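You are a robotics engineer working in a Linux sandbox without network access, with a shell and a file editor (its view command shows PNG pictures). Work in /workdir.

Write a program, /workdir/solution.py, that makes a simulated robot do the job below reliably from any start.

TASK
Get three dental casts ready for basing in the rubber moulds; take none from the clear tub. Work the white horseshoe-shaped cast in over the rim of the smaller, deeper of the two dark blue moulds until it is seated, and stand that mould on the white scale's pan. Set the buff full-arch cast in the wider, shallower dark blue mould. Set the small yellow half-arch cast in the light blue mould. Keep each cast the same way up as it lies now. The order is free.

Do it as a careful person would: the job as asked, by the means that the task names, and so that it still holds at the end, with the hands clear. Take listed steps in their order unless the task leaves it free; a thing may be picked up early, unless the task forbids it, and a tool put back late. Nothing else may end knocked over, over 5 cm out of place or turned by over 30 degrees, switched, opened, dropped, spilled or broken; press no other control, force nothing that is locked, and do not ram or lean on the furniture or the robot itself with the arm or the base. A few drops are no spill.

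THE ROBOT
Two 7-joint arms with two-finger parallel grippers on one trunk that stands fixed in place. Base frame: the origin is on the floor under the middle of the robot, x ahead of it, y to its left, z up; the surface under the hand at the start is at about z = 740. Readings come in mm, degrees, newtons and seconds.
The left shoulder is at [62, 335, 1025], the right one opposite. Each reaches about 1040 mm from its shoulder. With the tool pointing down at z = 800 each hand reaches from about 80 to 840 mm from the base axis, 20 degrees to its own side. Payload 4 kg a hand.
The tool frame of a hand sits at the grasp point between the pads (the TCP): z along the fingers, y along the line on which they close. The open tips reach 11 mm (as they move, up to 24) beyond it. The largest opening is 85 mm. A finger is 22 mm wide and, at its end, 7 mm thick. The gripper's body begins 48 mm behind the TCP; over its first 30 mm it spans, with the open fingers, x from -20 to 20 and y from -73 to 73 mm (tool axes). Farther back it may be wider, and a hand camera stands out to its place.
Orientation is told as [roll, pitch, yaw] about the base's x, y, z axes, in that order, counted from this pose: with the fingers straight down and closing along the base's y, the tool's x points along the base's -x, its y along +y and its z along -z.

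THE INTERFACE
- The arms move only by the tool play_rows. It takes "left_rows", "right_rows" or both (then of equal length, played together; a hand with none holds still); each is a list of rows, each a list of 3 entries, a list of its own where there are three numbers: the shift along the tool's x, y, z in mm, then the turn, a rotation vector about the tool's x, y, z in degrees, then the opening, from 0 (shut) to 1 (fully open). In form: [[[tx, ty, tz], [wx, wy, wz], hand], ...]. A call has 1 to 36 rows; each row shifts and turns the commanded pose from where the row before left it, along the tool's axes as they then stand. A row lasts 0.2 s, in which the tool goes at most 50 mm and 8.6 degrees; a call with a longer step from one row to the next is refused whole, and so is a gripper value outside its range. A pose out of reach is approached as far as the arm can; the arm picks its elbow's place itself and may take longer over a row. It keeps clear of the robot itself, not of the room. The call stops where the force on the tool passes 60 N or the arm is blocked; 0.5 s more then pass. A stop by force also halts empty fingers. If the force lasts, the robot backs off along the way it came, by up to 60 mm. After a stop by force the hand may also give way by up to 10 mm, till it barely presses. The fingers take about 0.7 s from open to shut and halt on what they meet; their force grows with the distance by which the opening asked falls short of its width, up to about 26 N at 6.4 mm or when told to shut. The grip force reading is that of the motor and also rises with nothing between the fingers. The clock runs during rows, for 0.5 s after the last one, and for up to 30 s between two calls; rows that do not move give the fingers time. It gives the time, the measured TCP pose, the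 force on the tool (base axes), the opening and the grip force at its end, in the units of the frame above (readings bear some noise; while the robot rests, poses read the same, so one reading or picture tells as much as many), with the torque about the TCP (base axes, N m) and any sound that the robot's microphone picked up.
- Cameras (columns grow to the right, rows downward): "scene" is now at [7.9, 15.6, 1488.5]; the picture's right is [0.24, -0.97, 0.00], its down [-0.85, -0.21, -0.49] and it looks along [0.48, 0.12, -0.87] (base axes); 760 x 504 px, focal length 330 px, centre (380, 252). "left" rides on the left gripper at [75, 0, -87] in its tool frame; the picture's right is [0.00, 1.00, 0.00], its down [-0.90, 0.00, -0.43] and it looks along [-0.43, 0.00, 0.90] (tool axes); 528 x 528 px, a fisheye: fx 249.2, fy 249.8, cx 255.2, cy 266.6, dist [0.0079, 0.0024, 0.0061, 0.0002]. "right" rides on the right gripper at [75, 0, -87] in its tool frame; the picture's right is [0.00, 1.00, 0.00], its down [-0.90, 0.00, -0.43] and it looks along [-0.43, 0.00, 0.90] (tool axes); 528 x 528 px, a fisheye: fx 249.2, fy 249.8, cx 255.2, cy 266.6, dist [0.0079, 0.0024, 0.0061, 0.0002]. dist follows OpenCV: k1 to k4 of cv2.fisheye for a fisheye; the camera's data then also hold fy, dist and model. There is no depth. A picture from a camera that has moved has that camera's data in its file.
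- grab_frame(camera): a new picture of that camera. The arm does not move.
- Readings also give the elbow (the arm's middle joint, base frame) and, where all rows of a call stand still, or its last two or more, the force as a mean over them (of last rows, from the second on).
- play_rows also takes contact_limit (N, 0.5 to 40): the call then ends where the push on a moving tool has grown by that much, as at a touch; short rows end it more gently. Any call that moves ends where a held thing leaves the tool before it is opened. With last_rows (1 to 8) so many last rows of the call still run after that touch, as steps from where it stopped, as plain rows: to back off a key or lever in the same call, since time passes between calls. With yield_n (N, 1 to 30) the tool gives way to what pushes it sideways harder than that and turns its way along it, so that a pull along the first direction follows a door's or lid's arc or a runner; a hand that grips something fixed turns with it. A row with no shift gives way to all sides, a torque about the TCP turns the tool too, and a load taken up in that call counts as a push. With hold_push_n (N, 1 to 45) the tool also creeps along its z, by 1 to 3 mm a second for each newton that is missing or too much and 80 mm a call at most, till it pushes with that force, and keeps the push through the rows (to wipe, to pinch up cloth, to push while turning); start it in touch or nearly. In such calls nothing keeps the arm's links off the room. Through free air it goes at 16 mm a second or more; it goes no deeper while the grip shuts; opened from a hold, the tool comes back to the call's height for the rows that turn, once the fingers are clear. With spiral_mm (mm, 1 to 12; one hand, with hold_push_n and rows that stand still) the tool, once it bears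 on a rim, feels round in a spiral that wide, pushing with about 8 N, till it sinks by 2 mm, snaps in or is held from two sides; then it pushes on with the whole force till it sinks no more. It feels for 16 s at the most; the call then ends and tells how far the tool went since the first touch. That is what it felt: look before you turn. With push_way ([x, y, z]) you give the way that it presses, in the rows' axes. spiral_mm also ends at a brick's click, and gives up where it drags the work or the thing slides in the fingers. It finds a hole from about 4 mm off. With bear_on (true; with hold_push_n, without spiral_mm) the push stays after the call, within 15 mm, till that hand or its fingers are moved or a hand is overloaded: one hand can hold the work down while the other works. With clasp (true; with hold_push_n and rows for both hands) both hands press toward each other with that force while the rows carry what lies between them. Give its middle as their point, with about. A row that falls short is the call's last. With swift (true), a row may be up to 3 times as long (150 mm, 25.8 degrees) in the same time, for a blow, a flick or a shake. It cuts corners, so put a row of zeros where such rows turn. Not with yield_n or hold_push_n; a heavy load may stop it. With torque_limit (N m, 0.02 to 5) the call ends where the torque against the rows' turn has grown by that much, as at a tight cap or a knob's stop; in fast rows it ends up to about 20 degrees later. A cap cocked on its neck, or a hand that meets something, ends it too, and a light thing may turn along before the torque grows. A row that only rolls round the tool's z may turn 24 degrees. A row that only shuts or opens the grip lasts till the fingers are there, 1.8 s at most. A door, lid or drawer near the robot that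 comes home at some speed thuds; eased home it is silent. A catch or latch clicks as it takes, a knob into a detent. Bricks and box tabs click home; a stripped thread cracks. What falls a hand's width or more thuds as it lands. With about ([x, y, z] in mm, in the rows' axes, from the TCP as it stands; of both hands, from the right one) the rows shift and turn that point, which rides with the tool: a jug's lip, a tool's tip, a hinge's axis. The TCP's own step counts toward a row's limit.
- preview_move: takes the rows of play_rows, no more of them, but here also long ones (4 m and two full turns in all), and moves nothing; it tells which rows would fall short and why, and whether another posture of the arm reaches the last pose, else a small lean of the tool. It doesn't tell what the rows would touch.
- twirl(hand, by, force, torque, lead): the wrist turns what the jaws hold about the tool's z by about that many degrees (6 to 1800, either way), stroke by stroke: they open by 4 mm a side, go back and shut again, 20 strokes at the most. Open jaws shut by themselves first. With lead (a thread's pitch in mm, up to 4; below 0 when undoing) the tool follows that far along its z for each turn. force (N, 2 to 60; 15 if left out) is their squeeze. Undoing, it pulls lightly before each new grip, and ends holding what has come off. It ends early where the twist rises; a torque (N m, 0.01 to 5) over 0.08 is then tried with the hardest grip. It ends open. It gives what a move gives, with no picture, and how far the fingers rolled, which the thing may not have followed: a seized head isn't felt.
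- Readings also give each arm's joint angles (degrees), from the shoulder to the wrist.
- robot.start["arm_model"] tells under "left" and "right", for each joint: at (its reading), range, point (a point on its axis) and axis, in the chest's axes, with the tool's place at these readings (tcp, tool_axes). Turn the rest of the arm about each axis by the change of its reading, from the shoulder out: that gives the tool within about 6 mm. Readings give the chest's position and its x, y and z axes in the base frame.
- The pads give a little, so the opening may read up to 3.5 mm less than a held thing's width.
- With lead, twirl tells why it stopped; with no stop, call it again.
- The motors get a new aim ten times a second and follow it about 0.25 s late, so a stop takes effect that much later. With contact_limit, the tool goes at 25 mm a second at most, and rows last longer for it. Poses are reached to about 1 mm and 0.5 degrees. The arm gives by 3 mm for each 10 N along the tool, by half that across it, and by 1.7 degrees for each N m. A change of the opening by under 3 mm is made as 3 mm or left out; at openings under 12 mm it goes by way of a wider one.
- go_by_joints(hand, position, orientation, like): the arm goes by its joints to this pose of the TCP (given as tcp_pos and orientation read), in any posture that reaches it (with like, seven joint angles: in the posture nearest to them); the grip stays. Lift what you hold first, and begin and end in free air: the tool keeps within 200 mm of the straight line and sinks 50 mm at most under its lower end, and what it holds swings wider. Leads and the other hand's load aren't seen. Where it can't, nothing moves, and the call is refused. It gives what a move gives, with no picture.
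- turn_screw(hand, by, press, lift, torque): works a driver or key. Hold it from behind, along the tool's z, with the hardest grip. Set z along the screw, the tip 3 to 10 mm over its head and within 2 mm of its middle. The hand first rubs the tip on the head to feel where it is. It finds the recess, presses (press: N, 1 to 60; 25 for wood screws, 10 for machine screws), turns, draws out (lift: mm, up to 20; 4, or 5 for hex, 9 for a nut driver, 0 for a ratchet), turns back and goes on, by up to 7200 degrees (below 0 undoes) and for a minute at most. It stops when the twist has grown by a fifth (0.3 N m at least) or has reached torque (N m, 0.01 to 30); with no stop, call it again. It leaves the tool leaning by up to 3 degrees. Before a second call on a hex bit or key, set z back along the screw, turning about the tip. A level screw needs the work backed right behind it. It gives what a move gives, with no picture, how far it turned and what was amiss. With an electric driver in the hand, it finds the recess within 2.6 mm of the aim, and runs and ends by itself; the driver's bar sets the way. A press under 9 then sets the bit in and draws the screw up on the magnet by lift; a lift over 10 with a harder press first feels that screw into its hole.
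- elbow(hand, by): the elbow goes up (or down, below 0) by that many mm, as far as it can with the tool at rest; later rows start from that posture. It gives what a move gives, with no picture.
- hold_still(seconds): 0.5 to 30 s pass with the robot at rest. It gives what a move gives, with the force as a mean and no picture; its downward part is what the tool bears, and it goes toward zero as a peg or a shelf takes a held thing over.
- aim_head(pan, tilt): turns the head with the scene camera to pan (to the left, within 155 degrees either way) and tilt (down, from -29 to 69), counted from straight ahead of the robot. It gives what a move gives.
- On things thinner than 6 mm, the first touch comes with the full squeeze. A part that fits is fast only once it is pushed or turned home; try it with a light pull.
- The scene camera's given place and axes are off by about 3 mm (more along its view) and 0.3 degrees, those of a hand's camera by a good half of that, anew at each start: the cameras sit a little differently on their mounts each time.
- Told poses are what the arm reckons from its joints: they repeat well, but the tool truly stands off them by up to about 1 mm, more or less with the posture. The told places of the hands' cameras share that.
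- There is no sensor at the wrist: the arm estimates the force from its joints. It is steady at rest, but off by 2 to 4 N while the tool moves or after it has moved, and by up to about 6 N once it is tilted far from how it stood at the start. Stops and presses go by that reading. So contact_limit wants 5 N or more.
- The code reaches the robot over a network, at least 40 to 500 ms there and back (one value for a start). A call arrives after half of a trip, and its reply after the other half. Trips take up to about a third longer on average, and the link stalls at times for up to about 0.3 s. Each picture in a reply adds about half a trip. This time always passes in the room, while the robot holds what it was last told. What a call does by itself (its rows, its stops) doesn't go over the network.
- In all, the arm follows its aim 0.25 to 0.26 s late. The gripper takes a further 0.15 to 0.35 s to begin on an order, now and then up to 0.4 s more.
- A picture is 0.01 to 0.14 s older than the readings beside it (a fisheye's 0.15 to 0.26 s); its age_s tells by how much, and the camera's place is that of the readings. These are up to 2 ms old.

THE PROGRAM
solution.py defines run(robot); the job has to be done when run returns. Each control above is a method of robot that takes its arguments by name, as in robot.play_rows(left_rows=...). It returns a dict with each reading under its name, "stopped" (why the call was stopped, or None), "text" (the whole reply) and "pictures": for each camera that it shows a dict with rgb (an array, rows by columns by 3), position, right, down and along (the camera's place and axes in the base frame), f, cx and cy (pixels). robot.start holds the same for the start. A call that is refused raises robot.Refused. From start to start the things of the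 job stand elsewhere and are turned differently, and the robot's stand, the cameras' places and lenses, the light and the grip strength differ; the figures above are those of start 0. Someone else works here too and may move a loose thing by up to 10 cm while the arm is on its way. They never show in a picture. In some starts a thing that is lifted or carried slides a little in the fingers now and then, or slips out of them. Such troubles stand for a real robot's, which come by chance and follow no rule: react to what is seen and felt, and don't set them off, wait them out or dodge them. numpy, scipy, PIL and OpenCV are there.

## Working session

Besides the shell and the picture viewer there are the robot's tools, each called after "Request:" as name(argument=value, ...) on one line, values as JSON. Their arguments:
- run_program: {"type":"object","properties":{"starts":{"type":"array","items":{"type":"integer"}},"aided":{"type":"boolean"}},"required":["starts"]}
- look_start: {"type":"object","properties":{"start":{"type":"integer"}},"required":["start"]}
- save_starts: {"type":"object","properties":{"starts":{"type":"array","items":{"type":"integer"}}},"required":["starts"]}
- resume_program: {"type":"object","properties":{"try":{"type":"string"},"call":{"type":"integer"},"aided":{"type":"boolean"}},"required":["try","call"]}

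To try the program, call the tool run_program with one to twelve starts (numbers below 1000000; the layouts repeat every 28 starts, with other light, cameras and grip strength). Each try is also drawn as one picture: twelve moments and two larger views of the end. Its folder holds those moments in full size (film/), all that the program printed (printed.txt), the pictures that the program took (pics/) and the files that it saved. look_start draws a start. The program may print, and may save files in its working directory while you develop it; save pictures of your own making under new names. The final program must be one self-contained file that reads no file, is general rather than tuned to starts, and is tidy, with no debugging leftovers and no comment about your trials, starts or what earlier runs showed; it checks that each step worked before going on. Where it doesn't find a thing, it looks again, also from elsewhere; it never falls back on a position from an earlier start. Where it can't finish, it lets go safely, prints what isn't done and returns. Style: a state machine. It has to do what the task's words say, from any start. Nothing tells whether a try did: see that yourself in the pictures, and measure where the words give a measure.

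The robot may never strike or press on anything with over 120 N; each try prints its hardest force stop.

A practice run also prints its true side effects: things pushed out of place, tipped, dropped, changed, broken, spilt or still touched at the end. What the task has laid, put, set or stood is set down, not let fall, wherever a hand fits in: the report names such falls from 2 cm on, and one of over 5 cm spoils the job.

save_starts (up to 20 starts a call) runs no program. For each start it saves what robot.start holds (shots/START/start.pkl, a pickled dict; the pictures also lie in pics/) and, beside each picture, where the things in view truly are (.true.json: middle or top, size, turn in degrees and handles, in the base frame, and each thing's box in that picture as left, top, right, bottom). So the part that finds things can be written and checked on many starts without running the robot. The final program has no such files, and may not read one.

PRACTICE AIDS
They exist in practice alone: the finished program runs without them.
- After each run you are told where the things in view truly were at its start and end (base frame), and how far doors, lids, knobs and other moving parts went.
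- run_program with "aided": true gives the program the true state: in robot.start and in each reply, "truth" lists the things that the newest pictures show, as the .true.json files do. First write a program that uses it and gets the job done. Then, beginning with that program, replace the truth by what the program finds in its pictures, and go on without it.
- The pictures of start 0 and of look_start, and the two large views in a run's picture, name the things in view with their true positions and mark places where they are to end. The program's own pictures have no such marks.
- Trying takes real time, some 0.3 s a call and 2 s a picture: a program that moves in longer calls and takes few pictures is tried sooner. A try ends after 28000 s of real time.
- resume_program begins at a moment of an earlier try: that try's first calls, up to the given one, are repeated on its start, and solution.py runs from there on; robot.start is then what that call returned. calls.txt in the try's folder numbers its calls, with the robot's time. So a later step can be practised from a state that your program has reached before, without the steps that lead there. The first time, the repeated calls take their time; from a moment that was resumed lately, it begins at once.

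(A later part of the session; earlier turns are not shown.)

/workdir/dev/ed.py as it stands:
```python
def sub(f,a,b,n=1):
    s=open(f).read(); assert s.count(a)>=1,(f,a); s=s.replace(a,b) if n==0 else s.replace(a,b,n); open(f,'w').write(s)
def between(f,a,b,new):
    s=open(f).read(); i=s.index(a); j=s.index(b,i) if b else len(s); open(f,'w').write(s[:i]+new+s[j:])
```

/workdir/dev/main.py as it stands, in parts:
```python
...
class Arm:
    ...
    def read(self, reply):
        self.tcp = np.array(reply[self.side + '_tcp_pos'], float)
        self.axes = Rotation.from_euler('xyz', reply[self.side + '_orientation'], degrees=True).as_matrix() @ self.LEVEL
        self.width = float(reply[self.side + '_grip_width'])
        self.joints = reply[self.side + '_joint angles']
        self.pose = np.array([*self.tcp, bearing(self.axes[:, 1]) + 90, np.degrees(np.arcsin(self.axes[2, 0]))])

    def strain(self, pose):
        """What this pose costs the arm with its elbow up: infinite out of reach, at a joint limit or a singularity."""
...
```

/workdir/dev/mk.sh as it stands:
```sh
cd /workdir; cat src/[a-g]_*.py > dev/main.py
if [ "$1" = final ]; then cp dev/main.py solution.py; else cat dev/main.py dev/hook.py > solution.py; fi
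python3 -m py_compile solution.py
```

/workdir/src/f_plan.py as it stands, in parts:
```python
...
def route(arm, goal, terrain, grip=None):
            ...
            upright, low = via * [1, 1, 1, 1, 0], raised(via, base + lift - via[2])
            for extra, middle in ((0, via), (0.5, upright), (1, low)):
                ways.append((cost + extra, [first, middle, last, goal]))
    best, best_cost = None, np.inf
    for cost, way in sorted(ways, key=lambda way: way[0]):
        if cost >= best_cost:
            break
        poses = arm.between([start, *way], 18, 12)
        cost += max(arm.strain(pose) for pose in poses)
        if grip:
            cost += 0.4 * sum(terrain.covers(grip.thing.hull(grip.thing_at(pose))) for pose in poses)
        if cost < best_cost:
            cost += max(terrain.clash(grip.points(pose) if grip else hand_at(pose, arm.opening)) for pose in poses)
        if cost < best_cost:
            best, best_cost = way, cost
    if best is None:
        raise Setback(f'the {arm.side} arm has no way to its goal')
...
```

```bash
cd /workdir && grep -v '^    see' runs/032_start9/log.txt | cut -c1-200 | sed -n 10,110p
```

```text
    feel 7 left -0.03 F [1.1, -0.1, 1.6] w 32.7 
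verify 33 t 276 w 41.2 j [19, 40, -38, 105, 33, 46, -34]
    plan buff cast buff cast: left tilt 0 dir 105/14 cost 9.4 -> None [440.0, 140.0, 740.0, -60.0] cpu 1.2
approach 34 t 276
  !! lying 178 [437.8, 118.3, 740.0, -6.4] 0.46 err [0.8, 2.3, 3.0, 107.6] tilt 176
grasp 37 t 284 w 84.5 j [11, 39, -26, 104, 23, 43, -56]
    feel 9 left -0.45 F [0.3, -0.6, 0.8] w 84.5 
    shut 68.3 27.5
carry 42 t 293 w 68.3 j [13, 38, -25, 104, 23, 43, -59]
lower 44 t 296
    feel 7 left 21.95 F [-0.4, -0.5, 4.0] w 68.3 touch
refind 48 t 305
  !! lying 178 [439.5, 139.8, 740.0, -60.0] 0.47 err [2.5, 1.8, 3.0, 108.0] tilt 176
    plan buff cast buff cast: right tilt -45 dir 105/12 cost 3.4 -> None [440.0, 140.0, 775.0, -30.0, 80.0] cpu 0.0
approach 49 t 305
  !! lying 178 [440.6, 138.8, 740.0, -59.2] 0.47 err [3.6, 0.8, 3.0, 108.8] tilt 176
grasp 53 t 316 w 85.1 j [51, 51, 4, 70, -4, 59, -92]
    feel 9 left 0.08 F [-0.3, 2.1, -2.9] w 85.1 
    shut 68.6 27.9
turn_over 58 t 326
    feel 7 left 16.5 F [1.9, 0.6, 3.4] w 68.6 touch
refind 66 t 355
    plan buff cast buff cast: right tilt 0 dir -14/14 cost 1.3 -> wide mould [699.0, -24.0, 744.0, -114.0] cpu 0.0
approach 67 t 355
grasp 71 t 368 w 80.5 j [52, 51, 1, 70, -1, 59, -66]
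    feel 9 left 0.06 F [1.7, 1.2, -0.3] w 80.5 
    shut 59.7 27.8
   STOP 76 stopped in row 4 (right hand): the held thing left the tool; the commanded pose is now the
  !! Setback('the right arm was stopped: stopped in row 4 (right hand): the held thing left the tool; the commanded pose is now the measured one')
recover 76 t 377 w 44.6 j [52, 51, 1, 70, -1, 59, -65]
survey 78 t 380
    study whit@177:1 buff:3 yell:3 deep:2 wide:2 ligh:3 scal:3 tub [610.0, 486.0]
    plan buff cast buff cast: right tilt 10 dir 22/13 cost 1.5 -> wide mould [700.0, -25.0, 744.0, -114.0] cpu 0.0
approach 94 t 410
grasp 97 t 433 w 74.2 j [51, 47, -7, 79, 15, 46, -42]
    feel 9 left 1.2 F [1.3, 1.8, -0.7] w 74.2 
    shut 51.2 27.7
carry 102 t 443 w 51.2 j [51, 48, -6, 79, 14, 46, -43]
lower 104 t 446
    feel 7 left 3.11 F [0.7, 0.9, 2.9] w 47.9 
verify 110 t 458 w 60.1 j [26, 60, -3, 50, 8, 62, -29]
    plan white cast white cast: left tilt 0 dir 90/14 cost 9.3 -> None [440.0, 140.0, 740.0, -30.0] cpu 1.9
approach 111 t 458
  !! lying 177 [530.1, 28.2, 740.0, -108.8] 0.52 err [1.1, -1.8, 3.0, -89.8] tilt 176
grasp 115 t 473 w 85.1 j [11, 55, -44, 79, 40, 62, 49]
    feel 9 left 0.55 F [0.8, 0.1, 0.8] w 85.1 
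    shut 65.3 27.6
carry 120 t 482 w 65.3 j [11, 56, -44, 78, 40, 63, 48]
   STOP 121 stopped in row 15 (left hand): the held thing left the tool; the commanded pose is now the
  !! Setback('the left arm was stopped: stopped in row 15 (left hand): the held thing left the tool; the commanded pose is now the measured one')
recover 121 t 486 w 54.1 j [10, 37, -25, 106, 23, 41, -21]
survey 123 t 488
    study whit@177:2 buff:4 yell:4 deep:2 wide:2 ligh:5 scal:5 tub [618.0, 472.0]
    plan white cast white cast: right tilt -35 dir 90/10 cost 9.1 -> None [440.0, 140.0, 775.0, -30.0, 80.0] cpu 1.8
approach 139 t 518
  !! lying 177 [437.7, 111.8, 740.0, 2.6] 0.38 err [3.7, 1.8, 3.0, -88.4] tilt 176
grasp 142 t 535 w 84.8 j [42, 52, -14, 72, 12, 58, -56]
    feel 9 left -0.14 F [-1.2, -1.0, 0.4] w 84.8 
    shut 66.0 27.8
turn_over 147 t 545
  !! Setback('the right arm has no way to its goal')
recover 147 t 545 w 66.0 j [36, 81, -21, 15, -2, 112, -42]
  !! Setback('the right arm has no way to its goal')
recover 148 t 547 w 66.0 j [36, 81, -21, 15, -2, 112, -43]
    feel 7 left 11.9 F [1.0, -0.7, -0.6] w 66.0 touch
survey 154 t 563
    study whit@177:5 buff:3 yell:3 deep:2 wide:2 ligh:4 scal:4 tub [616.0, 478.0]
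    plan white cast white cast: left tilt -35 dir 90/10 cost 9.8 -> None [480.0, 260.0, 775.0, 90.0, 80.0] cpu 1.7
approach 169 t 589
  !! lying 177 [434.7, 113.5, 740.0, 2.6] 0.42 err [1.7, 1.5, 3.0, -89.4] tilt 176
grasp 172 t 605 w 85.1 j [17, 37, -17, 104, 16, 41, -44]
    feel 9 left -0.14 F [-0.7, -0.6, 2.2] w 85.1 
    shut 66.0 27.8
turn_over 177 t 615
    feel 7 left 20.3 F [-1.2, 2.0, 1.1] w 65.7 touch
refind 183 t 636
  !! lying 177 [486.9, 272.2, 740.0, 31.9] 0.03 err [18.9, -73.8, 3.0, -169.1] tilt 176
  !! Setback('the white cast is not where the hand left it')
recover 184 t 636 w 85.1 j [-26, 48, -56, 107, 50, 54, 35]
survey 185 t 639
    study whit@177:3 buff:3 yell:3 deep:1 wide:2 ligh:3 scal:3 tub [612.0, 488.0]
    plan white cast white cast: left tilt -35 dir 90/10 cost 11.8 -> None [480.0, 260.0, 775.0, 90.0, 80.0] cpu 1.3
approach 201 t 669
  !! lying 177 [467.1, 347.1, 740.0, 112.5] 0.49 err [-0.9, 1.1, 3.0, -88.5] tilt 176
grasp 204 t 684 w 85.1 j [-18, 34, -20, 112, 19, 37, -127]
    feel 9 left -0.14 F [-1.7, 0.7, 1.0] w 85.1 
    shut 66.0 27.4
turn_over 209 t 694
    feel 7 left 17.9 F [-0.9, 3.4, -0.1] w 65.3 touch
refind 215 t 714
    plan white cast white cast: left tilt 10 dir 0/14 cost 2.4 -> deep mould [575.0, 138.0, 743.0, 175.0] cpu 0.0
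approach 216 t 714
grasp 219 t 719 w 79.9 j [-37, 63, -77, 106, 60, 64, 44]
    feel 9 left -0.02 F [-0.9, 0.0, 1.0] w 79.9 
    shut 60.4 27.8
carry 224 t 728 w 60.4 j [-37, 64, -77, 106, 60, 65, 43]
lower 226 t 730
    feel 7 left -0.02 F [-0.6, -0.6, 0.3] w 60.4 
verify 232 t 741 w 69.3 j [-17, 66, -73, 82, 57, 70, 39]
press 233 t 741
    feel 10 left 7.39 F [0.9, 0.5, 3.3] w 42.2 touch
```

```bash
cd /workdir && python3 - <<'E'
exec(open('dev/ed.py').read())
sub('src/f_plan.py','cost += max(arm.strain(pose) for pose in poses)','cost += max(arm.strain(pose) for pose in poses[2:])')
E
sh dev/mk.sh
```

```text
(no output)
```

Request:
run_program(starts=[200,201,202,203,204,205,206,207,208,209,210,211])

```text
start 200: the program ran to its end; ended at 198 s after 109 calls; force stops 0; side effects: none; picture: runs/033_start200/film.png
truly, at the start (base frame, mm): white lower cast middle [572.0, 239.0, 752.0], turned -69.0 degrees; medium base former middle [636.0, 120.0, 754.0], turned 64.0 degrees; kitchen scale pan top [608.0, -200.0, 758.0], turned -90.0 degrees; buff upper cast middle [763.0, 292.0, 754.0], turned -80.0 degrees; large base former middle [578.0, -37.0, 750.0], turned 14.0 degrees; numbered yellow part cast middle [407.0, 123.0, 751.0], turned 49.0 degrees; small base former middle [378.0, -133.0, 756.0], turned 97.0 degrees; kitchen scale middle [590.0, -200.0, 749.0], turned -90.0 degrees; hollow printed model middle [456.0, 393.0, 754.0], turned -90.0 degrees; kitchen scale tare button middle [504.0, -255.0, 759.0], slid to -0.0 (shut 0.0, open 2.0); white cast scrap middle [592.0, 456.0, 767.0], turned -66.0 degrees; yellow cast scrap middle [645.0, 424.0, 778.0], turned -130.0 degrees; yellow cast scrap middle [628.0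, 445.0, 774.0], turned -121.0 degrees; blue impression tray middle [651.0, 471.0, 782.0], turned 139.0 degrees; buff cast scrap middle [624.0, 467.0, 765.0], turned -144.0 degrees; yellow cast scrap middle [641.0, 494.0, 784.0], turned -157.0 degrees
truly, at the end (base frame, mm): white lower cast middle [605.0, -201.0, 773.0], turned 91.0 degrees; medium base former middle [608.0, -200.0, 772.0], turned 90.0 degrees; kitchen scale pan top [608.0, -200.0, 758.0], turned -90.0 degrees; buff upper cast middle [577.0, -32.0, 758.0], turned -156.0 degrees; large base former middle [578.0, -37.0, 750.0], turned 14.0 degrees; numbered yellow part cast middle [382.0, -137.0, 755.0], turned 168.0 degrees; small base former middle [378.0, -133.0, 756.0], turned 97.0 degrees; hollow printed model middle [456.0, 393.0, 754.0], turned -90.0 degrees; printed arch model middle [488.0, 512.0, 751.0], turned -90.0 degrees; collet ring middle [488.0, 644.0, 753.0], turned to 0.0 degrees (shut 0.0, open 60.0); handpiece middle [484.0, 648.0, 753.0], turned 53.0 degrees; white cast scrap middle [592.0, 456.0, 767.0], turned -66.0 degrees; kitchen scale tare button middle [504.0, -255.0, 759.0], slid to -0.0 (shut 0.0, open 2.0); yellow cast scrap middle [622.0, 494.0, 772.0], turned -146.0 degrees; yellow cast scrap middle [628.0, 445.0, 774.0], turned -121.0 degrees; yellow cast scrap middle [641.0, 494.0, 784.0], turned -157.0 degrees
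truly, parts that move: kitchen scale tare button slides from 0 (shut) to 2 (open) mm: -0 at the start, -0 to -0 on the way, -0 at the end; collet ring turns from 0 (shut) to 60 (open) degrees: 0 at the start, 0 to 0 on the way, 0 at the end
Done: the three casts are in their moulds, and the deep mould stands on the scale.

start 201: the program ran to its end; ended at 249 s after 109 calls; force stops 0; side effects: none; picture: runs/033_start201/film.png
truly, at the start (base frame, mm): white lower cast middle [616.0, 159.0, 752.0], turned -16.0 degrees; medium base former middle [460.0, 233.0, 754.0], turned -9.0 degrees; kitchen scale pan top [608.0, -200.0, 758.0], turned -90.0 degrees; buff upper cast middle [760.0, 268.0, 754.0], turned 26.0 degrees; large base former middle [793.0, -91.0, 750.0], turned 71.0 degrees; numbered yellow part cast middle [413.0, 83.0, 751.0], turned -61.0 degrees; small base former middle [397.0, -73.0, 756.0], turned 3.0 degrees; hollow printed model middle [456.0, 393.0, 754.0], turned -90.0 degrees; white cast scrap middle [592.0, 456.0, 767.0], turned -66.0 degrees; yellow cast scrap middle [645.0, 424.0, 778.0], turned -130.0 degrees; yellow cast scrap middle [628.0, 445.0, 774.0], turned -121.0 degrees; blue impression tray middle [651.0, 471.0, 782.0], turned 139.0 degrees; buff cast scrap middle [624.0, 467.0, 765.0], turned -144.0 degrees; yellow cast scrap middle [641.0, 494.0, 784.0], turned -157.0 degrees; yellow upper cast middle [635.0, 433.0, 757.0], turned 33.0 degrees; yellow cast scrap middle [622.0, 494.0, 772.0], turned -146.0 degrees
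truly, at the end (base frame, mm): white lower cast middle [607.0, -199.0, 773.0], turned 90.0 degrees; medium base former middle [609.0, -199.0, 772.0], turned 89.0 degrees; kitchen scale pan top [608.0, -200.0, 758.0], turned -90.0 degrees; buff upper cast middle [791.0, -88.0, 758.0], turned -78.0 degrees; large base former middle [793.0, -91.0, 750.0], turned 71.0 degrees; numbered yellow part cast middle [391.0, -77.0, 755.0], turned 70.0 degrees; small base former middle [397.0, -73.0, 756.0], turned 3.0 degrees; hollow printed model middle [456.0, 393.0, 754.0], turned -90.0 degrees; printed arch model middle [488.0, 512.0, 751.0], turned -90.0 degrees; collet ring middle [488.0, 644.0, 753.0], turned to 0.0 degrees (shut 0.0, open 60.0); handpiece middle [484.0, 648.0, 753.0], turned 53.0 degrees; white cast scrap middle [592.0, 456.0, 767.0], turned -66.0 degrees; kitchen scale tare button middle [504.0, -255.0, 759.0], slid to -0.0 (shut 0.0, open 2.0); yellow cast scrap middle [622.0, 494.0, 772.0], turned -146.0 degrees; yellow cast scrap middle [628.0, 445.0, 774.0], turned -121.0 degrees; yellow cast scrap middle [641.0, 494.0, 784.0], turned -157.0 degrees
truly, parts that move: collet ring turns from 0 (shut) to 60 (open) degrees: 0 at the start, 0 to 0 on the way, 0 at the end; kitchen scale tare button slides from 0 (shut) to 2 (open) mm: -0 at the start, -0 to -0 on the way, -0 at the end
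Done: the three casts are in their moulds, and the deep mould stands on the scale.

start 202: the program ran to its end; ended at 205 s after 109 calls; force stops 0; side effects: none; picture: runs/033_start202/film.png
truly, at the start (base frame, mm): white lower cast middle [602.0, 245.0, 752.0], turned -34.0 degrees; medium base former middle [401.0, 262.0, 754.0], turned -177.0 degrees; kitchen scale pan top [608.0, -250.0, 758.0], turned -90.0 degrees; buff upper cast middle [761.0, 264.0, 754.0], turned 179.0 degrees; large base former middle [592.0, -62.0, 750.0], turned -6.0 degrees; numbered yellow part cast middle [454.0, 118.0, 751.0], turned 130.0 degrees; small base former middle [397.0, -201.0, 756.0], turned 15.0 degrees; kitchen scale middle [590.0, -250.0, 749.0], turned -90.0 degrees; yellow cast scrap middle [645.0, 374.0, 778.0], turned -130.0 degrees; kitchen scale tare button middle [504.0, -305.0, 759.0], slid to -0.0 (shut 0.0, open 2.0); white cast scrap middle [592.0, 406.0, 767.0], turned -66.0 degrees; yellow cast scrap middle [628.0, 395.0, 774.0], turned -121.0 degrees; blue impression tray middle [651.0, 421.0, 782.0], turned 139.0 degrees; hollow printed model middle [456.0, 343.0, 754.0], turned -90.0 degrees; buff cast scrap middle [623.0, 417.0, 765.0], turned -144.0 degrees; yellow upper cast middle [635.0, 383.0, 757.0], turned 33.0 degrees
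truly, at the end (base frame, mm): white lower cast middle [605.0, -249.0, 773.0], turned 89.0 degrees; medium base former middle [608.0, -250.0, 772.0], turned 88.0 degrees; kitchen scale pan top [608.0, -250.0, 758.0], turned -90.0 degrees; buff upper cast middle [595.0, -60.0, 758.0], turned -175.0 degrees; large base former middle [592.0, -62.0, 750.0], turned -6.0 degrees; numbered yellow part cast middle [393.0, -206.0, 755.0], turned 84.0 degrees; small base former middle [397.0, -201.0, 756.0], turned 15.0 degrees; printed arch model middle [488.0, 462.0, 751.0], turned -90.0 degrees; hollow printed model middle [456.0, 343.0, 754.0], turned -90.0 degrees; handpiece middle [484.0, 598.0, 753.0], turned 53.0 degrees; collet ring middle [488.0, 594.0, 753.0], turned to 0.0 degrees (shut 0.0, open 60.0); kitchen scale tare button middle [504.0, -305.0, 759.0], slid to -0.0 (shut 0.0, open 2.0); white cast scrap middle [592.0, 406.0, 767.0], turned -66.0 degrees; yellow cast scrap middle [622.0, 444.0, 772.0], turned -146.0 degrees; yellow cast scrap middle [641.0, 444.0, 784.0], turned -157.0 degrees; yellow cast scrap middle [628.0, 395.0, 774.0], turned -121.0 degrees
truly, parts that move: kitchen scale tare button slides from 0 (shut) to 2 (open) mm: -0 at the start, -0 to -0 on the way, -0 at the end; collet ring turns from 0 (shut) to 60 (open) degrees: 0 at the start, 0 to 0 on the way, 0 at the end
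Done: the three casts are in their moulds, and the deep mould stands on the scale.

start 203: the program ran to its end; ended at 228 s after 110 calls; force stops 0; side effects: none; picture: runs/033_start203/film.png
truly, at the start (base frame, mm): white lower cast middle [428.0, 223.0, 752.0], turned 145.0 degrees; medium base former middle [539.0, 154.0, 754.0], turned -86.0 degrees; kitchen scale pan top [608.0, -200.0, 758.0], turned -90.0 degrees; buff upper cast middle [643.0, 318.0, 754.0], turned 157.0 degrees; large base former middle [665.0, 29.0, 750.0], turned 152.0 degrees; numbered yellow part cast middle [381.0, 116.0, 751.0], turned -115.0 degrees; small base former middle [479.0, 8.0, 756.0], turned -25.0 degrees; kitchen scale middle [590.0, -200.0, 749.0], turned -90.0 degrees; kitchen scale tare button middle [504.0, -255.0, 759.0], slid to -0.0 (shut 0.0, open 2.0); hollow printed model middle [456.0, 393.0, 754.0], turned -90.0 degrees; white cast scrap middle [592.0, 456.0, 767.0], turned -66.0 degrees; yellow cast scrap middle [645.0, 424.0, 778.0], turned -130.0 degrees; yellow cast scrap middle [627.0, 446.0, 774.0], turned -121.0 degrees; printed arch model middle [488.0, 512.0, 751.0], turned -90.0 degrees; pumice jar lid middle [790.0, 90.0, 811.0], turned -90.0 degrees; blue impression tray middle [651.0, 472.0, 782.0], turned 139.0 degrees
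truly, at the end (base frame, mm): white lower cast middle [605.0, -200.0, 773.0], turned 91.0 degrees; medium base former middle [608.0, -200.0, 772.0], turned 90.0 degrees; kitchen scale pan top [608.0, -200.0, 758.0], turned -90.0 degrees; buff upper cast middle [663.0, 23.0, 758.0], turned -19.0 degrees; large base former middle [665.0, 29.0, 750.0], turned 152.0 degrees; numbered yellow part cast middle [472.0, 8.0, 755.0], turned 46.0 degrees; small base former middle [479.0, 8.0, 756.0], turned -25.0 degrees; hollow printed model middle [456.0, 393.0, 754.0], turned -90.0 degrees; printed arch model middle [488.0, 512.0, 751.0], turned -90.0 degrees; collet ring middle [488.0, 644.0, 753.0], turned to 0.0 degrees (shut 0.0, open 60.0); handpiece middle [484.0, 648.0, 753.0], turned 53.0 degrees; white cast scrap middle [592.0, 456.0, 767.0], turned -66.0 degrees; kitchen scale tare button middle [504.0, -255.0, 759.0], slid to -0.0 (shut 0.0, open 2.0); yellow cast scrap middle [622.0, 494.0, 772.0], turned -146.0 degrees; yellow cast scrap middle [627.0, 446.0, 774.0], turned -121.0 degrees; yellow cast scrap middle [641.0, 495.0, 784.0], turned -157.0 degrees
truly, parts that move: kitchen scale tare button slides from 0 (shut) to 2 (open) mm: -0 at the start, -0 to -0 on the way, -0 at the end; collet ring turns from 0 (shut) to 60 (open) degrees: 0 at the start, 0 to 0 on the way, 0 at the end
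Done: the three casts are in their moulds, and the deep mould stands on the scale.

start 204: the program ran to its end; ended at 265 s after 137 calls; force stops 0; side effects: none; picture: runs/033_start204/film.png
truly, at the start (base frame, mm): white lower cast middle [543.0, 257.0, 752.0], turned -104.0 degrees; medium base former middle [640.0, 139.0, 754.0], turned -17.0 degrees; kitchen scale pan top [658.0, -200.0, 758.0], turned -90.0 degrees; buff upper cast middle [797.0, 295.0, 754.0], turned -142.0 degrees; large base former middle [811.0, -26.0, 750.0], turned -112.0 degrees; numbered yellow part cast middle [449.0, 40.0, 751.0], turned -71.0 degrees; small base former middle [628.0, 13.0, 756.0], turned 120.0 degrees; hollow printed model middle [506.0, 393.0, 754.0], turned -90.0 degrees; kitchen scale tare button middle [554.0, -255.0, 759.0], slid to -0.0 (shut 0.0, open 2.0); white cast scrap middle [642.0, 456.0, 767.0], turned -66.0 degrees; kitchen scale middle [640.0, -200.0, 749.0], turned -90.0 degrees; printed arch model middle [538.0, 512.0, 751.0], turned -90.0 degrees; yellow cast scrap middle [678.0, 445.0, 774.0], turned -121.0 degrees; yellow cast scrap middle [695.0, 424.0, 778.0], turned -130.0 degrees; blue impression tray middle [701.0, 471.0, 782.0], turned 139.0 degrees; buff cast scrap middle [674.0, 467.0, 765.0], turned -144.0 degrees
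truly, at the end (base frame, mm): white lower cast middle [653.0, -198.0, 773.0], turned 88.0 degrees; medium base former middle [656.0, -197.0, 772.0], turned 88.0 degrees; kitchen scale pan top [658.0, -200.0, 758.0], turned -90.0 degrees; buff upper cast middle [817.0, -23.0, 758.0], turned -113.0 degrees; large base former middle [811.0, -26.0, 750.0], turned -112.0 degrees; numbered yellow part cast middle [632.0, 7.0, 755.0], turned -173.0 degrees; small base former middle [628.0, 13.0, 756.0], turned 120.0 degrees; hollow printed model middle [506.0, 393.0, 754.0], turned -90.0 degrees; printed arch model middle [538.0, 512.0, 751.0], turned -90.0 degrees; handpiece middle [534.0, 648.0, 753.0], turned 53.0 degrees; collet ring middle [538.0, 644.0, 753.0], turned to 0.0 degrees (shut 0.0, open 60.0); fine bur middle [470.0, 715.0, 750.0], turned 54.0 degrees; white cast scrap middle [642.0, 456.0, 767.0], turned -66.0 degrees; kitchen scale tare button middle [554.0, -255.0, 759.0], slid to -0.0 (shut 0.0, open 2.0); yellow cast scrap middle [672.0, 494.0, 772.0], turned -146.0 degrees; premolar denture tooth middle [573.0, 683.0, 743.0], turned -40.0 degrees
truly, parts that move: kitchen scale tare button slides from 0 (shut) to 2 (open) mm: -0 at the start, -0 to -0 on the way, -0 at the end; collet ring turns from 0 (shut) to 60 (open) degrees: 0 at the start, 0 to 0 on the way, 0 at the end
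Setback: the left arm was stopped: stopped in row 11 (left hand): the held thing left the tool; the commanded pose is now the measured one
Done: the three casts are in their moulds, and the deep mould stands on the scale.

start 205: the program ran to its end; ended at 243 s after 135 calls; force stops 0; side effects: none; picture: runs/033_start205/film.png
truly, at the start (base frame, mm): white lower cast middle [418.0, 274.0, 752.0], turned 64.0 degrees; medium base former middle [571.0, 134.0, 754.0], turned 175.0 degrees; kitchen scale pan top [558.0, -200.0, 758.0], turned -90.0 degrees; buff upper cast middle [792.0, 404.0, 754.0], turned -87.0 degrees; large base former middle [701.0, -29.0, 750.0], turned 56.0 degrees; numbered yellow part cast middle [522.0, 247.0, 751.0], turned 20.0 degrees; small base former middle [365.0, 25.0, 756.0], turned 160.0 degrees; kitchen scale middle [540.0, -200.0, 749.0], turned -90.0 degrees; yellow cast scrap middle [595.0, 424.0, 778.0], turned -130.0 degrees; white cast scrap middle [542.0, 456.0, 767.0], turned -66.0 degrees; blue impression tray middle [601.0, 472.0, 782.0], turned 139.0 degrees; yellow cast scrap middle [577.0, 446.0, 774.0], turned -121.0 degrees; hollow printed model middle [406.0, 393.0, 754.0], turned -90.0 degrees; kitchen scale tare button middle [454.0, -255.0, 759.0], slid to -0.0 (shut 0.0, open 2.0); yellow cast scrap middle [591.0, 495.0, 784.0], turned -157.0 degrees; buff cast scrap middle [573.0, 467.0, 765.0], turned -144.0 degrees
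truly, at the end (base frame, mm): white lower cast middle [556.0, -198.0, 773.0], turned 93.0 degrees; medium base former middle [558.0, -198.0, 772.0], turned 92.0 degrees; kitchen scale pan top [558.0, -200.0, 758.0], turned -90.0 degrees; buff upper cast middle [696.0, -27.0, 758.0], turned -117.0 degrees; large base former middle [701.0, -29.0, 750.0], turned 56.0 degrees; numbered yellow part cast middle [370.0, 26.0, 755.0], turned -129.0 degrees; small base former middle [365.0, 25.0, 756.0], turned 160.0 degrees; hollow printed model middle [406.0, 393.0, 754.0], turned -90.0 degrees; printed arch model middle [438.0, 512.0, 751.0], turned -90.0 degrees; white cast scrap middle [542.0, 456.0, 767.0], turned -66.0 degrees; collet ring middle [438.0, 644.0, 753.0], turned to 0.0 degrees (shut 0.0, open 60.0); handpiece middle [434.0, 648.0, 753.0], turned 53.0 degrees; yellow cast scrap middle [572.0, 494.0, 772.0], turned -146.0 degrees; yellow cast scrap middle [577.0, 446.0, 774.0], turned -121.0 degrees; yellow cast scrap middle [591.0, 495.0, 784.0], turned -157.0 degrees; buff cast scrap middle [573.0, 467.0, 765.0], turned -144.0 degrees
truly, parts that move: kitchen scale tare button slides from 0 (shut) to 2 (open) mm: -0 at the start, -0 to -0 on the way, -0 at the end; collet ring turns from 0 (shut) to 60 (open) degrees: 0 at the start, 0 to 0 on the way, 0 at the end
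Setback: the left arm was stopped: stopped in row 12 (left hand): the held thing left the tool; the commanded pose is now the measured one
Done: the three casts are in their moulds, and the deep mould stands on the scale.

start 206: the program ran to its end; ended at 220 s after 109 calls; force stops 0; side effects: none; picture: runs/033_start206/film.png
truly, at the start (base frame, mm): white lower cast middle [564.0, 365.0, 752.0], turned 3.0 degrees; medium base former middle [467.0, 209.0, 754.0], turned -1.0 degrees; kitchen scale pan top [608.0, -150.0, 758.0], turned -90.0 degrees; buff upper cast middle [797.0, 350.0, 754.0], turned -37.0 degrees; large base former middle [865.0, -23.0, 750.0], turned 170.0 degrees; numbered yellow part cast middle [375.0, 310.0, 751.0], turned -81.0 degrees; small base former middle [455.0, 67.0, 756.0], turned -104.0 degrees; hollow printed model middle [456.0, 443.0, 754.0], turned -90.0 degrees; yellow cast scrap middle [645.0, 474.0, 778.0], turned -130.0 degrees; white cast scrap middle [592.0, 506.0, 767.0], turned -66.0 degrees; yellow cast scrap middle [628.0, 495.0, 774.0], turned -121.0 degrees; blue impression tray middle [651.0, 521.0, 782.0], turned 139.0 degrees; yellow upper cast middle [635.0, 483.0, 757.0], turned 33.0 degrees; buff cast scrap middle [624.0, 517.0, 765.0], turned -144.0 degrees; yellow cast scrap middle [641.0, 544.0, 784.0], turned -157.0 degrees; clear tub middle [654.0, 515.0, 774.0], turned -148.0 degrees
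truly, at the end (base frame, mm): white lower cast middle [603.0, -150.0, 773.0], turned 90.0 degrees; medium base former middle [606.0, -150.0, 772.0], turned 89.0 degrees; kitchen scale pan top [608.0, -150.0, 758.0], turned -90.0 degrees; buff upper cast middle [865.0, -24.0, 758.0], turned -102.0 degrees; large base former middle [865.0, -23.0, 750.0], turned 170.0 degrees; numbered yellow part cast middle [453.0, 72.0, 755.0], turned -31.0 degrees; small base former middle [455.0, 67.0, 756.0], turned -104.0 degrees; hollow printed model middle [456.0, 443.0, 754.0], turned -90.0 degrees; printed arch model middle [488.0, 562.0, 751.0], turned -90.0 degrees; white cast scrap middle [592.0, 506.0, 767.0], turned -66.0 degrees; handpiece middle [484.0, 698.0, 753.0], turned 53.0 degrees; yellow cast scrap middle [628.0, 495.0, 774.0], turned -121.0 degrees; yellow cast scrap middle [622.0, 544.0, 772.0], turned -146.0 degrees; blue impression tray middle [651.0, 521.0, 782.0], turned 139.0 degrees; yellow cast scrap middle [641.0, 544.0, 784.0], turned -157.0 degrees; yellow cast scrap middle [645.0, 474.0, 778.0], turned -130.0 degrees
truly, parts that move: collet ring turns from 0 (shut) to 60 (open) degrees: 0 at the start, 0 to 0 on the way, 0 at the end; kitchen scale tare button slides from 0 (shut) to 2 (open) mm: -0 at the start, -0 to -0 on the way, -0 at the end
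Done: the three casts are in their moulds, and the deep mould stands on the scale.

start 207: the program ran to its end; ended at 240 s after 108 calls; force stops 0; side effects: none; picture: runs/033_start207/film.png
truly, at the start (base frame, mm): white lower cast middle [476.0, 329.0, 752.0], turned -86.0 degrees; medium base former middle [626.0, 219.0, 754.0], turned 132.0 degrees; kitchen scale pan top [608.0, -150.0, 758.0], turned -90.0 degrees; buff upper cast middle [737.0, 322.0, 754.0], turned 132.0 degrees; large base former middle [773.0, -17.0, 750.0], turned -107.0 degrees; numbered yellow part cast middle [396.0, 283.0, 751.0], turned -167.0 degrees; small base former middle [518.0, 63.0, 756.0], turned -29.0 degrees; hollow printed model middle [456.0, 443.0, 754.0], turned -90.0 degrees; yellow cast scrap middle [645.0, 474.0, 778.0], turned -130.0 degrees; white cast scrap middle [592.0, 506.0, 767.0], turned -66.0 degrees; yellow cast scrap middle [627.0, 496.0, 774.0], turned -121.0 degrees; kitchen scale middle [590.0, -150.0, 749.0], turned -90.0 degrees; kitchen scale tare button middle [504.0, -205.0, 759.0], slid to -0.0 (shut 0.0, open 2.0); blue impression tray middle [651.0, 522.0, 782.0], turned 139.0 degrees; yellow upper cast middle [635.0, 483.0, 757.0], turned 33.0 degrees; buff cast scrap middle [623.0, 517.0, 765.0], turned -144.0 degrees
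truly, at the end (base frame, mm): white lower cast middle [604.0, -147.0, 773.0], turned 109.0 degrees; medium base former middle [606.0, -147.0, 772.0], turned 109.0 degrees; kitchen scale pan top [608.0, -150.0, 758.0], turned -90.0 degrees; buff upper cast middle [778.0, -19.0, 758.0], turned 83.0 degrees; large base former middle [773.0, -17.0, 750.0], turned -107.0 degrees; numbered yellow part cast middle [511.0, 62.0, 755.0], turned 39.0 degrees; small base former middle [518.0, 63.0, 756.0], turned -29.0 degrees; hollow printed model middle [456.0, 443.0, 754.0], turned -90.0 degrees; printed arch model middle [488.0, 562.0, 751.0], turned -90.0 degrees; white cast scrap middle [592.0, 506.0, 767.0], turned -66.0 degrees; collet ring middle [488.0, 694.0, 753.0], turned to 0.0 degrees (shut 0.0, open 60.0); handpiece middle [484.0, 698.0, 753.0], turned 53.0 degrees; yellow cast scrap middle [627.0, 496.0, 774.0], turned -121.0 degrees; yellow cast scrap middle [622.0, 544.0, 772.0], turned -146.0 degrees; blue impression tray middle [651.0, 522.0, 782.0], turned 139.0 degrees; yellow cast scrap middle [641.0, 545.0, 784.0], turned -157.0 degrees
truly, parts that move: kitchen scale tare button slides from 0 (shut) to 2 (open) mm: -0 at the start, -0 to -0 on the way, -0 at the end; collet ring turns from 0 (shut) to 60 (open) degrees: 0 at the start, 0 to 0 on the way, 0 at the end
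Done: the three casts are in their moulds, and the deep mould stands on the scale.

start 208: the program ran to its end; ended at 245 s after 109 calls; force stops 0; side effects: none; picture: runs/033_start208/film.png
truly, at the start (base frame, mm): white lower cast middle [610.0, 173.0, 752.0], turned -57.0 degrees; medium base former middle [415.0, 121.0, 754.0], turned 38.0 degrees; kitchen scale pan top [608.0, -250.0, 758.0], turned -90.0 degrees; buff upper cast middle [821.0, 383.0, 754.0], turned 77.0 degrees; large base former middle [412.0, -67.0, 750.0], turned -103.0 degrees; numbered yellow part cast middle [667.0, 7.0, 751.0], turned 110.0 degrees; small base former middle [535.0, -66.0, 756.0], turned 135.0 degrees; hollow printed model middle [456.0, 343.0, 754.0], turned -90.0 degrees; yellow cast scrap middle [645.0, 374.0, 778.0], turned -130.0 degrees; kitchen scale tare button middle [504.0, -305.0, 759.0], slid to -0.0 (shut 0.0, open 2.0); white cast scrap middle [592.0, 406.0, 767.0], turned -66.0 degrees; kitchen scale middle [590.0, -250.0, 749.0], turned -90.0 degrees; yellow cast scrap middle [628.0, 395.0, 774.0], turned -121.0 degrees; blue impression tray middle [651.0, 421.0, 782.0], turned 139.0 degrees; yellow upper cast middle [635.0, 383.0, 757.0], turned 33.0 degrees; buff cast scrap middle [623.0, 417.0, 765.0], turned -144.0 degrees
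truly, at the end (base frame, mm): white lower cast middle [606.0, -247.0, 773.0], turned 90.0 degrees; medium base former middle [609.0, -247.0, 772.0], turned 90.0 degrees; kitchen scale pan top [608.0, -250.0, 758.0], turned -90.0 degrees; buff upper cast middle [417.0, -68.0, 758.0], turned 88.0 degrees; large base former middle [412.0, -67.0, 750.0], turned -103.0 degrees; numbered yellow part cast middle [543.0, -68.0, 755.0], turned -150.0 degrees; small base former middle [535.0, -66.0, 756.0], turned 135.0 degrees; printed arch model middle [488.0, 462.0, 751.0], turned -90.0 degrees; hollow printed model middle [456.0, 343.0, 754.0], turned -90.0 degrees; handpiece middle [484.0, 598.0, 753.0], turned 53.0 degrees; collet ring middle [488.0, 594.0, 753.0], turned to 0.0 degrees (shut 0.0, open 60.0); kitchen scale tare button middle [504.0, -305.0, 759.0], slid to -0.0 (shut 0.0, open 2.0); white cast scrap middle [592.0, 406.0, 767.0], turned -66.0 degrees; yellow cast scrap middle [622.0, 444.0, 772.0], turned -146.0 degrees; yellow cast scrap middle [641.0, 444.0, 784.0], turned -157.0 degrees; yellow cast scrap middle [628.0, 395.0, 774.0], turned -121.0 degrees
truly, parts that move: kitchen scale tare button slides from 0 (shut) to 2 (open) mm: -0 at the start, -0 to -0 on the way, -0 at the end; collet ring turns from 0 (shut) to 60 (open) degrees: 0 at the start, 0 to 0 on the way, 0 at the end
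Done: the three casts are in their moulds, and the deep mould stands on the scale.

start 209: the program ran to its end; ended at 206 s after 110 calls; force stops 0; side effects: none; picture: runs/033_start209/film.png
truly, at the start (base frame, mm): white lower cast middle [452.0, 88.0, 752.0], turned 156.0 degrees; medium base former middle [576.0, 98.0, 754.0], turned 154.0 degrees; kitchen scale pan top [558.0, -200.0, 758.0], turned -90.0 degrees; buff upper cast middle [841.0, 88.0, 754.0], turned -97.0 degrees; large base former middle [801.0, -11.0, 750.0], turned 9.0 degrees; numbered yellow part cast middle [363.0, 323.0, 751.0], turned 29.0 degrees; small base former middle [626.0, -39.0, 756.0], turned -95.0 degrees; yellow cast scrap middle [595.0, 424.0, 778.0], turned -130.0 degrees; yellow cast scrap middle [578.0, 445.0, 774.0], turned -121.0 degrees; blue impression tray middle [601.0, 471.0, 782.0], turned 139.0 degrees; white cast scrap middle [542.0, 456.0, 767.0], turned -66.0 degrees; kitchen scale middle [540.0, -200.0, 749.0], turned -90.0 degrees; yellow upper cast middle [585.0, 433.0, 757.0], turned 33.0 degrees; yellow cast scrap middle [591.0, 494.0, 784.0], turned -157.0 degrees; buff cast scrap middle [574.0, 467.0, 765.0], turned -144.0 degrees; clear tub middle [604.0, 465.0, 774.0], turned -148.0 degrees
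truly, at the end (base frame, mm): white lower cast middle [558.0, -199.0, 773.0], turned 87.0 degrees; medium base former middle [559.0, -199.0, 772.0], turned 88.0 degrees; kitchen scale pan top [558.0, -200.0, 758.0], turned -90.0 degrees; buff upper cast middle [799.0, -5.0, 758.0], turned -161.0 degrees; large base former middle [801.0, -11.0, 750.0], turned 9.0 degrees; numbered yellow part cast middle [627.0, -34.0, 755.0], turned -21.0 degrees; small base former middle [626.0, -39.0, 756.0], turned -95.0 degrees; hollow printed model middle [406.0, 393.0, 754.0], turned -90.0 degrees; printed arch model middle [438.0, 512.0, 751.0], turned -90.0 degrees; white cast scrap middle [542.0, 456.0, 767.0], turned -66.0 degrees; collet ring middle [438.0, 644.0, 753.0], turned to 0.0 degrees (shut 0.0, open 60.0); handpiece middle [434.0, 648.0, 753.0], turned 53.0 degrees; yellow cast scrap middle [572.0, 494.0, 772.0], turned -146.0 degrees; yellow cast scrap middle [578.0, 445.0, 774.0], turned -121.0 degrees; yellow cast scrap middle [591.0, 494.0, 784.0], turned -157.0 degrees; blue impression tray middle [601.0, 471.0, 782.0], turned 139.0 degrees
truly, parts that move: collet ring turns from 0 (shut) to 60 (open) degrees: 0 at the start, 0 to 0 on the way, 0 at the end; kitchen scale tare button slides from 0 (shut) to 2 (open) mm: -0 at the start, -0 to -0 on the way, -0 at the end
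Done: the three casts are in their moulds, and the deep mould stands on the scale.

start 210: the program ran to its end; ended at 212 s after 111 calls; force stops 0; side effects: none; picture: runs/033_start210/film.png
truly, at the start (base frame, mm): white lower cast middle [683.0, 204.0, 752.0], turned 47.0 degrees; medium base former middle [508.0, 250.0, 754.0], turned -16.0 degrees; kitchen scale pan top [658.0, -200.0, 758.0], turned -90.0 degrees; buff upper cast middle [833.0, 216.0, 754.0], turned -140.0 degrees; large base former middle [643.0, 26.0, 750.0], turned -135.0 degrees; numbered yellow part cast middle [529.0, 151.0, 751.0], turned -48.0 degrees; small base former middle [485.0, -4.0, 756.0], turned -66.0 degrees; hollow printed model middle [506.0, 393.0, 754.0], turned -90.0 degrees; kitchen scale tare button middle [554.0, -255.0, 759.0], slid to -0.0 (shut 0.0, open 2.0); kitchen scale middle [640.0, -200.0, 749.0], turned -90.0 degrees; white cast scrap middle [642.0, 456.0, 767.0], turned -66.0 degrees; yellow cast scrap middle [695.0, 424.0, 778.0], turned -130.0 degrees; printed arch model middle [538.0, 512.0, 751.0], turned -90.0 degrees; yellow cast scrap middle [678.0, 445.0, 774.0], turned -121.0 degrees; blue impression tray middle [701.0, 471.0, 782.0], turned 139.0 degrees; yellow upper cast middle [685.0, 433.0, 757.0], turned 33.0 degrees
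truly, at the end (base frame, mm): white lower cast middle [654.0, -201.0, 773.0], turned 90.0 degrees; medium base former middle [657.0, -201.0, 772.0], turned 89.0 degrees; kitchen scale pan top [658.0, -200.0, 758.0], turned -90.0 degrees; buff upper cast middle [648.0, 24.0, 758.0], turned -68.0 degrees; large base former middle [643.0, 26.0, 750.0], turned -135.0 degrees; numbered yellow part cast middle [482.0, -1.0, 755.0], turned 1.0 degrees; small base former middle [486.0, -3.0, 756.0], turned -66.0 degrees; hollow printed model middle [506.0, 393.0, 754.0], turned -90.0 degrees; printed arch model middle [538.0, 512.0, 751.0], turned -90.0 degrees; handpiece middle [534.0, 648.0, 753.0], turned 53.0 degrees; collet ring middle [538.0, 644.0, 753.0], turned to 0.0 degrees (shut 0.0, open 60.0); white cast scrap middle [642.0, 456.0, 767.0], turned -66.0 degrees; kitchen scale tare button middle [554.0, -255.0, 759.0], slid to -0.0 (shut 0.0, open 2.0); yellow cast scrap middle [672.0, 494.0, 772.0], turned -146.0 degrees; pink wax rod middle [578.0, 678.0, 742.0], turned -141.0 degrees; yellow cast scrap middle [678.0, 445.0, 774.0], turned -121.0 degrees
truly, parts that move: kitchen scale tare button slides from 0 (shut) to 2 (open) mm: -0 at the start, -0 to -0 on the way, -0 at the end; collet ring turns from 0 (shut) to 60 (open) degrees: 0 at the start, 0 to 0 on the way, 0 at the end
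Done: the three casts are in their moulds, and the deep mould stands on the scale.

start 211: the program ran to its end; ended at 227 s after 125 calls; force stops 0; side effects: none; picture: runs/033_start211/film.png
truly, at the start (base frame, mm): white lower cast middle [650.0, 181.0, 752.0], turned -20.0 degrees; medium base former middle [368.0, 219.0, 754.0], turned 45.0 degrees; kitchen scale pan top [558.0, -150.0, 758.0], turned -90.0 degrees; buff upper cast middle [824.0, 161.0, 754.0], turned 80.0 degrees; large base former middle [538.0, 57.0, 750.0], turned 70.0 degrees; numbered yellow part cast middle [549.0, 258.0, 751.0], turned 97.0 degrees; small base former middle [395.0, 77.0, 756.0], turned -71.0 degrees; kitchen scale middle [540.0, -150.0, 749.0], turned -90.0 degrees; kitchen scale tare button middle [454.0, -205.0, 759.0], slid to -0.0 (shut 0.0, open 2.0); yellow cast scrap middle [595.0, 474.0, 778.0], turned -130.0 degrees; yellow cast scrap middle [578.0, 495.0, 774.0], turned -121.0 degrees; blue impression tray middle [601.0, 521.0, 782.0], turned 139.0 degrees; hollow printed model middle [406.0, 443.0, 754.0], turned -90.0 degrees; white cast scrap middle [542.0, 506.0, 767.0], turned -66.0 degrees; yellow upper cast middle [585.0, 483.0, 757.0], turned 33.0 degrees; bench brush middle [730.0, -300.0, 779.0], turned -80.0 degrees
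truly, at the end (base frame, mm): white lower cast middle [553.0, -149.0, 773.0], turned 89.0 degrees; medium base former middle [556.0, -148.0, 772.0], turned 90.0 degrees; kitchen scale pan top [558.0, -150.0, 758.0], turned -90.0 degrees; buff upper cast middle [527.0, 56.0, 758.0], turned 100.0 degrees; large base former middle [538.0, 57.0, 750.0], turned 70.0 degrees; numbered yellow part cast middle [393.0, 80.0, 755.0], turned -5.0 degrees; small base former middle [396.0, 77.0, 756.0], turned -72.0 degrees; hollow printed model middle [406.0, 443.0, 754.0], turned -90.0 degrees; printed arch model middle [438.0, 562.0, 751.0], turned -90.0 degrees; white cast scrap middle [542.0, 506.0, 767.0], turned -66.0 degrees; yellow cast scrap middle [578.0, 495.0, 774.0], turned -121.0 degrees; yellow cast scrap middle [572.0, 544.0, 772.0], turned -146.0 degrees; blue impression tray middle [601.0, 521.0, 782.0], turned 139.0 degrees; yellow cast scrap middle [591.0, 544.0, 784.0], turned -157.0 degrees; yellow cast scrap middle [595.0, 474.0, 778.0], turned -130.0 degrees; collet ring middle [438.0, 694.0, 753.0], turned to 0.0 degrees (shut 0.0, open 60.0)
truly, parts that move: kitchen scale tare button slides from 0 (shut) to 2 (open) mm: -0 at the start, -0 to -0 on the way, -0 at the end; collet ring turns from 0 (shut) to 60 (open) degrees: 0 at the start, 0 to 0 on the way, 0 at the end
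Done: the three casts are in their moulds, and the deep mould stands on the scale.
```

```bash
cd /workdir; for d in runs/033*; do echo == $d; grep -E 'plan|!!|STOP|route|feel' $d/log.txt | python3 -c "
import sys,re
for l in sys.stdin:
    l=l.rstrip()
    if 'feel' in l:
        f,left=int(l.split()[1]),float(l.split()[3])
        if (f==9 and left>1.5) or (f==7 and left>9) or (f>=10 and not 6<left<10): print(l)
    elif 'plan' in l: print('  ',re.sub(r'plan \w+ \w+ | cpu.*| cast| mould|\[.*\]','',l).strip())
    elif 'route' in l:
        if float(l.split()[2])>7: print(l)
    else: print(l[:110])
"; done; ls runs/033_start211 runs/033_start211/film
```

```text
== runs/033_start200
   yellow: left tilt 0 dir 0/2 cost 2.4 -> light blue
   buff: left tilt 10 dir -14/14 cost 1.1 -> wide
   white: left tilt 0 dir 0/14 cost 3.9 -> deep
   deep: right tilt 10 dir 90/10 cost 1.2 -> scale
    feel 7 left 18.09 F [0.8, 0.7, 0.4] w 74.4 touch
== runs/033_start201
   yellow: left tilt 0 dir 0/2 cost 1.4 -> light blue
   buff: left tilt 30 dir 130/12 cost 4.1 -> wide
   white: left tilt 0 dir 0/14 cost 1.4 -> deep
   deep: right tilt 0 dir 90/10 cost 0.5 -> scale
    feel 7 left 18.77 F [1.3, -2.0, 0.7] w 74.8 touch
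== runs/033_start202
   yellow: left tilt 0 dir 0/2 cost 1.3 -> light blue
   buff: left tilt 10 dir 130/12 cost 1.4 -> wide
   white: left tilt 0 dir 0/14 cost 2.5 -> deep
   deep: right tilt 0 dir 90/10 cost 1.0 -> scale
    feel 7 left 18.77 F [-1.6, -0.9, -0.3] w 74.4 touch
== runs/033_start203
   yellow: right tilt 0 dir 0/2 cost 1.8 -> light blue
   buff: left tilt 0 dir 22/13 cost 0.2 -> wide
   white: left tilt 0 dir 0/14 cost 2.3 -> deep
   deep: right tilt 0 dir 90/10 cost 0.5 -> scale
    feel 7 left 20.17 F [-2.4, 0.0, -0.5] w 74.4 touch
== runs/033_start204
   yellow: left tilt 0 dir 0/2 cost 1.3 -> light blue
   STOP 26 stopped in row 11 (left hand): the held thing left the tool; the commanded pose is now the
  !! Setback('the left arm was stopped: stopped in row 11 (left hand): the held thing left the tool; the comma
   yellow: right tilt 0 dir 0/2 cost 3.8 -> light blue
   buff: left tilt 25 dir -14/14 cost 3.5 -> wide
   white: left tilt 0 dir 0/14 cost 1.4 -> deep
   deep: right tilt 18 dir 90/10 cost 2.0 -> scale
    feel 7 left 21.91 F [-1.7, -0.3, -0.3] w 74.5 touch
== runs/033_start205
   yellow: left tilt 0 dir 0/2 cost 1.4 -> light blue
   buff: left tilt 25 dir 22/13 cost 2.4 -> wide
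   white: left tilt 0 dir 0/14 cost 3.4 -> deep
   STOP 60 stopped in row 12 (left hand): the held thing left the tool; the commanded pose is now the
  !! Setback('the left arm was stopped: stopped in row 12 (left hand): the held thing left the tool; the comma
   white: right tilt 0 dir 0/14 cost 3.9 -> deep
   deep: right tilt 0 dir 90/10 cost 0.5 -> scale
    feel 7 left 12.57 F [0.4, -0.5, 1.1] w 74.0 touch
== runs/033_start206
   yellow: left tilt 0 dir 0/2 cost 6.1 -> light blue
   buff: left tilt 30 dir -14/14 cost 4.8 -> wide
   white: left tilt 0 dir 0/14 cost 1.4 -> deep
   deep: right tilt 0 dir 90/10 cost 0.5 -> scale
    feel 7 left 18.57 F [0.7, -1.1, -0.5] w 74.5 touch
== runs/033_start207
   yellow: left tilt 10 dir 0/2 cost 3.8 -> light blue
   buff: left tilt 25 dir -14/14 cost 2.6 -> wide
   white: left tilt 0 dir 0/14 cost 1.7 -> deep
   deep: left tilt 10 dir 90/10 cost 0.8 -> scale
    feel 7 left 10.49 F [0.4, -1.0, -1.2] w 74.1 touch
== runs/033_start208
   yellow: left tilt 0 dir 0/2 cost 1.9 -> light blue
   buff: left tilt 18 dir 22/13 cost 1.6 -> wide
   white: left tilt 0 dir 0/14 cost 2.1 -> deep
    feel 10 left 10.49 F [0.1, -0.4, 2.1] w 41.9 touch
   deep: right tilt 0 dir 90/10 cost 0.5 -> scale
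    feel 7 left 19.17 F [-0.2, -1.1, 1.8] w 74.9 touch
== runs/033_start209
   yellow: left tilt 10 dir 0/2 cost 5.2 -> light blue
   buff: left tilt 30 dir 22/13 cost 53.7 -> wide
   white: left tilt 0 dir 0/14 cost 1.4 -> deep
   buff: left tilt 30 dir 22/13 cost 53.7 -> wide
   deep: right tilt 0 dir 90/10 cost 0.5 -> scale
    feel 7 left 19.47 F [-0.4, -1.1, 0.3] w 74.9 touch
   buff: left tilt 30 dir 22/13 cost 53.7 -> wide
    route clash 48.93 via [587.7, 280.7, 945.3, 21.4, 14.8] goal [834.1, 92.1, 819.7, 16.4, 30.0]
    route clash 49.53 via [809.3, -6.9, 832.8, -15.4, 30.1] goal [708.4, 10.5, 845.9, -47.0, 30.0]
== runs/033_start210
   yellow: left tilt 0 dir 0/2 cost 1.3 -> light blue
   buff: left tilt 18 dir 22/13 cost 1.9 -> wide
   white: left tilt 0 dir 0/14 cost 1.4 -> deep
   deep: right tilt 0 dir 90/10 cost 0.5 -> scale
    feel 7 left 19.67 F [1.0, -2.7, 0.9] w 74.4 touch
== runs/033_start211
   yellow: left tilt 0 dir 0/2 cost 1.4 -> light blue
   buff: left tilt 25 dir 22/13 cost 34.0 -> wide
   white: left tilt 0 dir 90/2 cost 11.9 -> None
    feel 7 left 10.67 F [-0.3, 0.4, 1.4] w 31.9 touch
   buff: left tilt 25 dir 22/13 cost 34.0 -> wide
   white: right tilt 10 dir 0/14 cost 2.9 -> deep
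   buff: left tilt 25 dir 22/13 cost 34.0 -> wide
   deep: right tilt 0 dir 90/10 cost 0.5 -> scale
    feel 7 left 18.57 F [-1.4, -0.8, 1.9] w 74.5 touch
   buff: left tilt 25 dir 22/13 cost 34.0 -> wide
    route clash 7.71 via [578.2, 314.0, 944.5, 18.8, 12.7] goal [816.2, 158.1, 820.0, 371.1, 25.0]
    route clash 7.74 via [690.5, -46.2, 865.3, 21.9, 25.0] goal [457.1, 9.4, 821.1, 32.2, 25.0]
runs/033_start211:
calls.txt
film
film.png
log.pkl.gz
log.txt
pics
printed.txt
solution.py

runs/033_start211/film:
00_0s.png
01_18s.png
02_31s.png
03_60s.png
04_80s.png
05_97s.png
06_111s.png
07_132s.png
08_157s.png
09_186s.png
10_207s.png
11_227s.png
```

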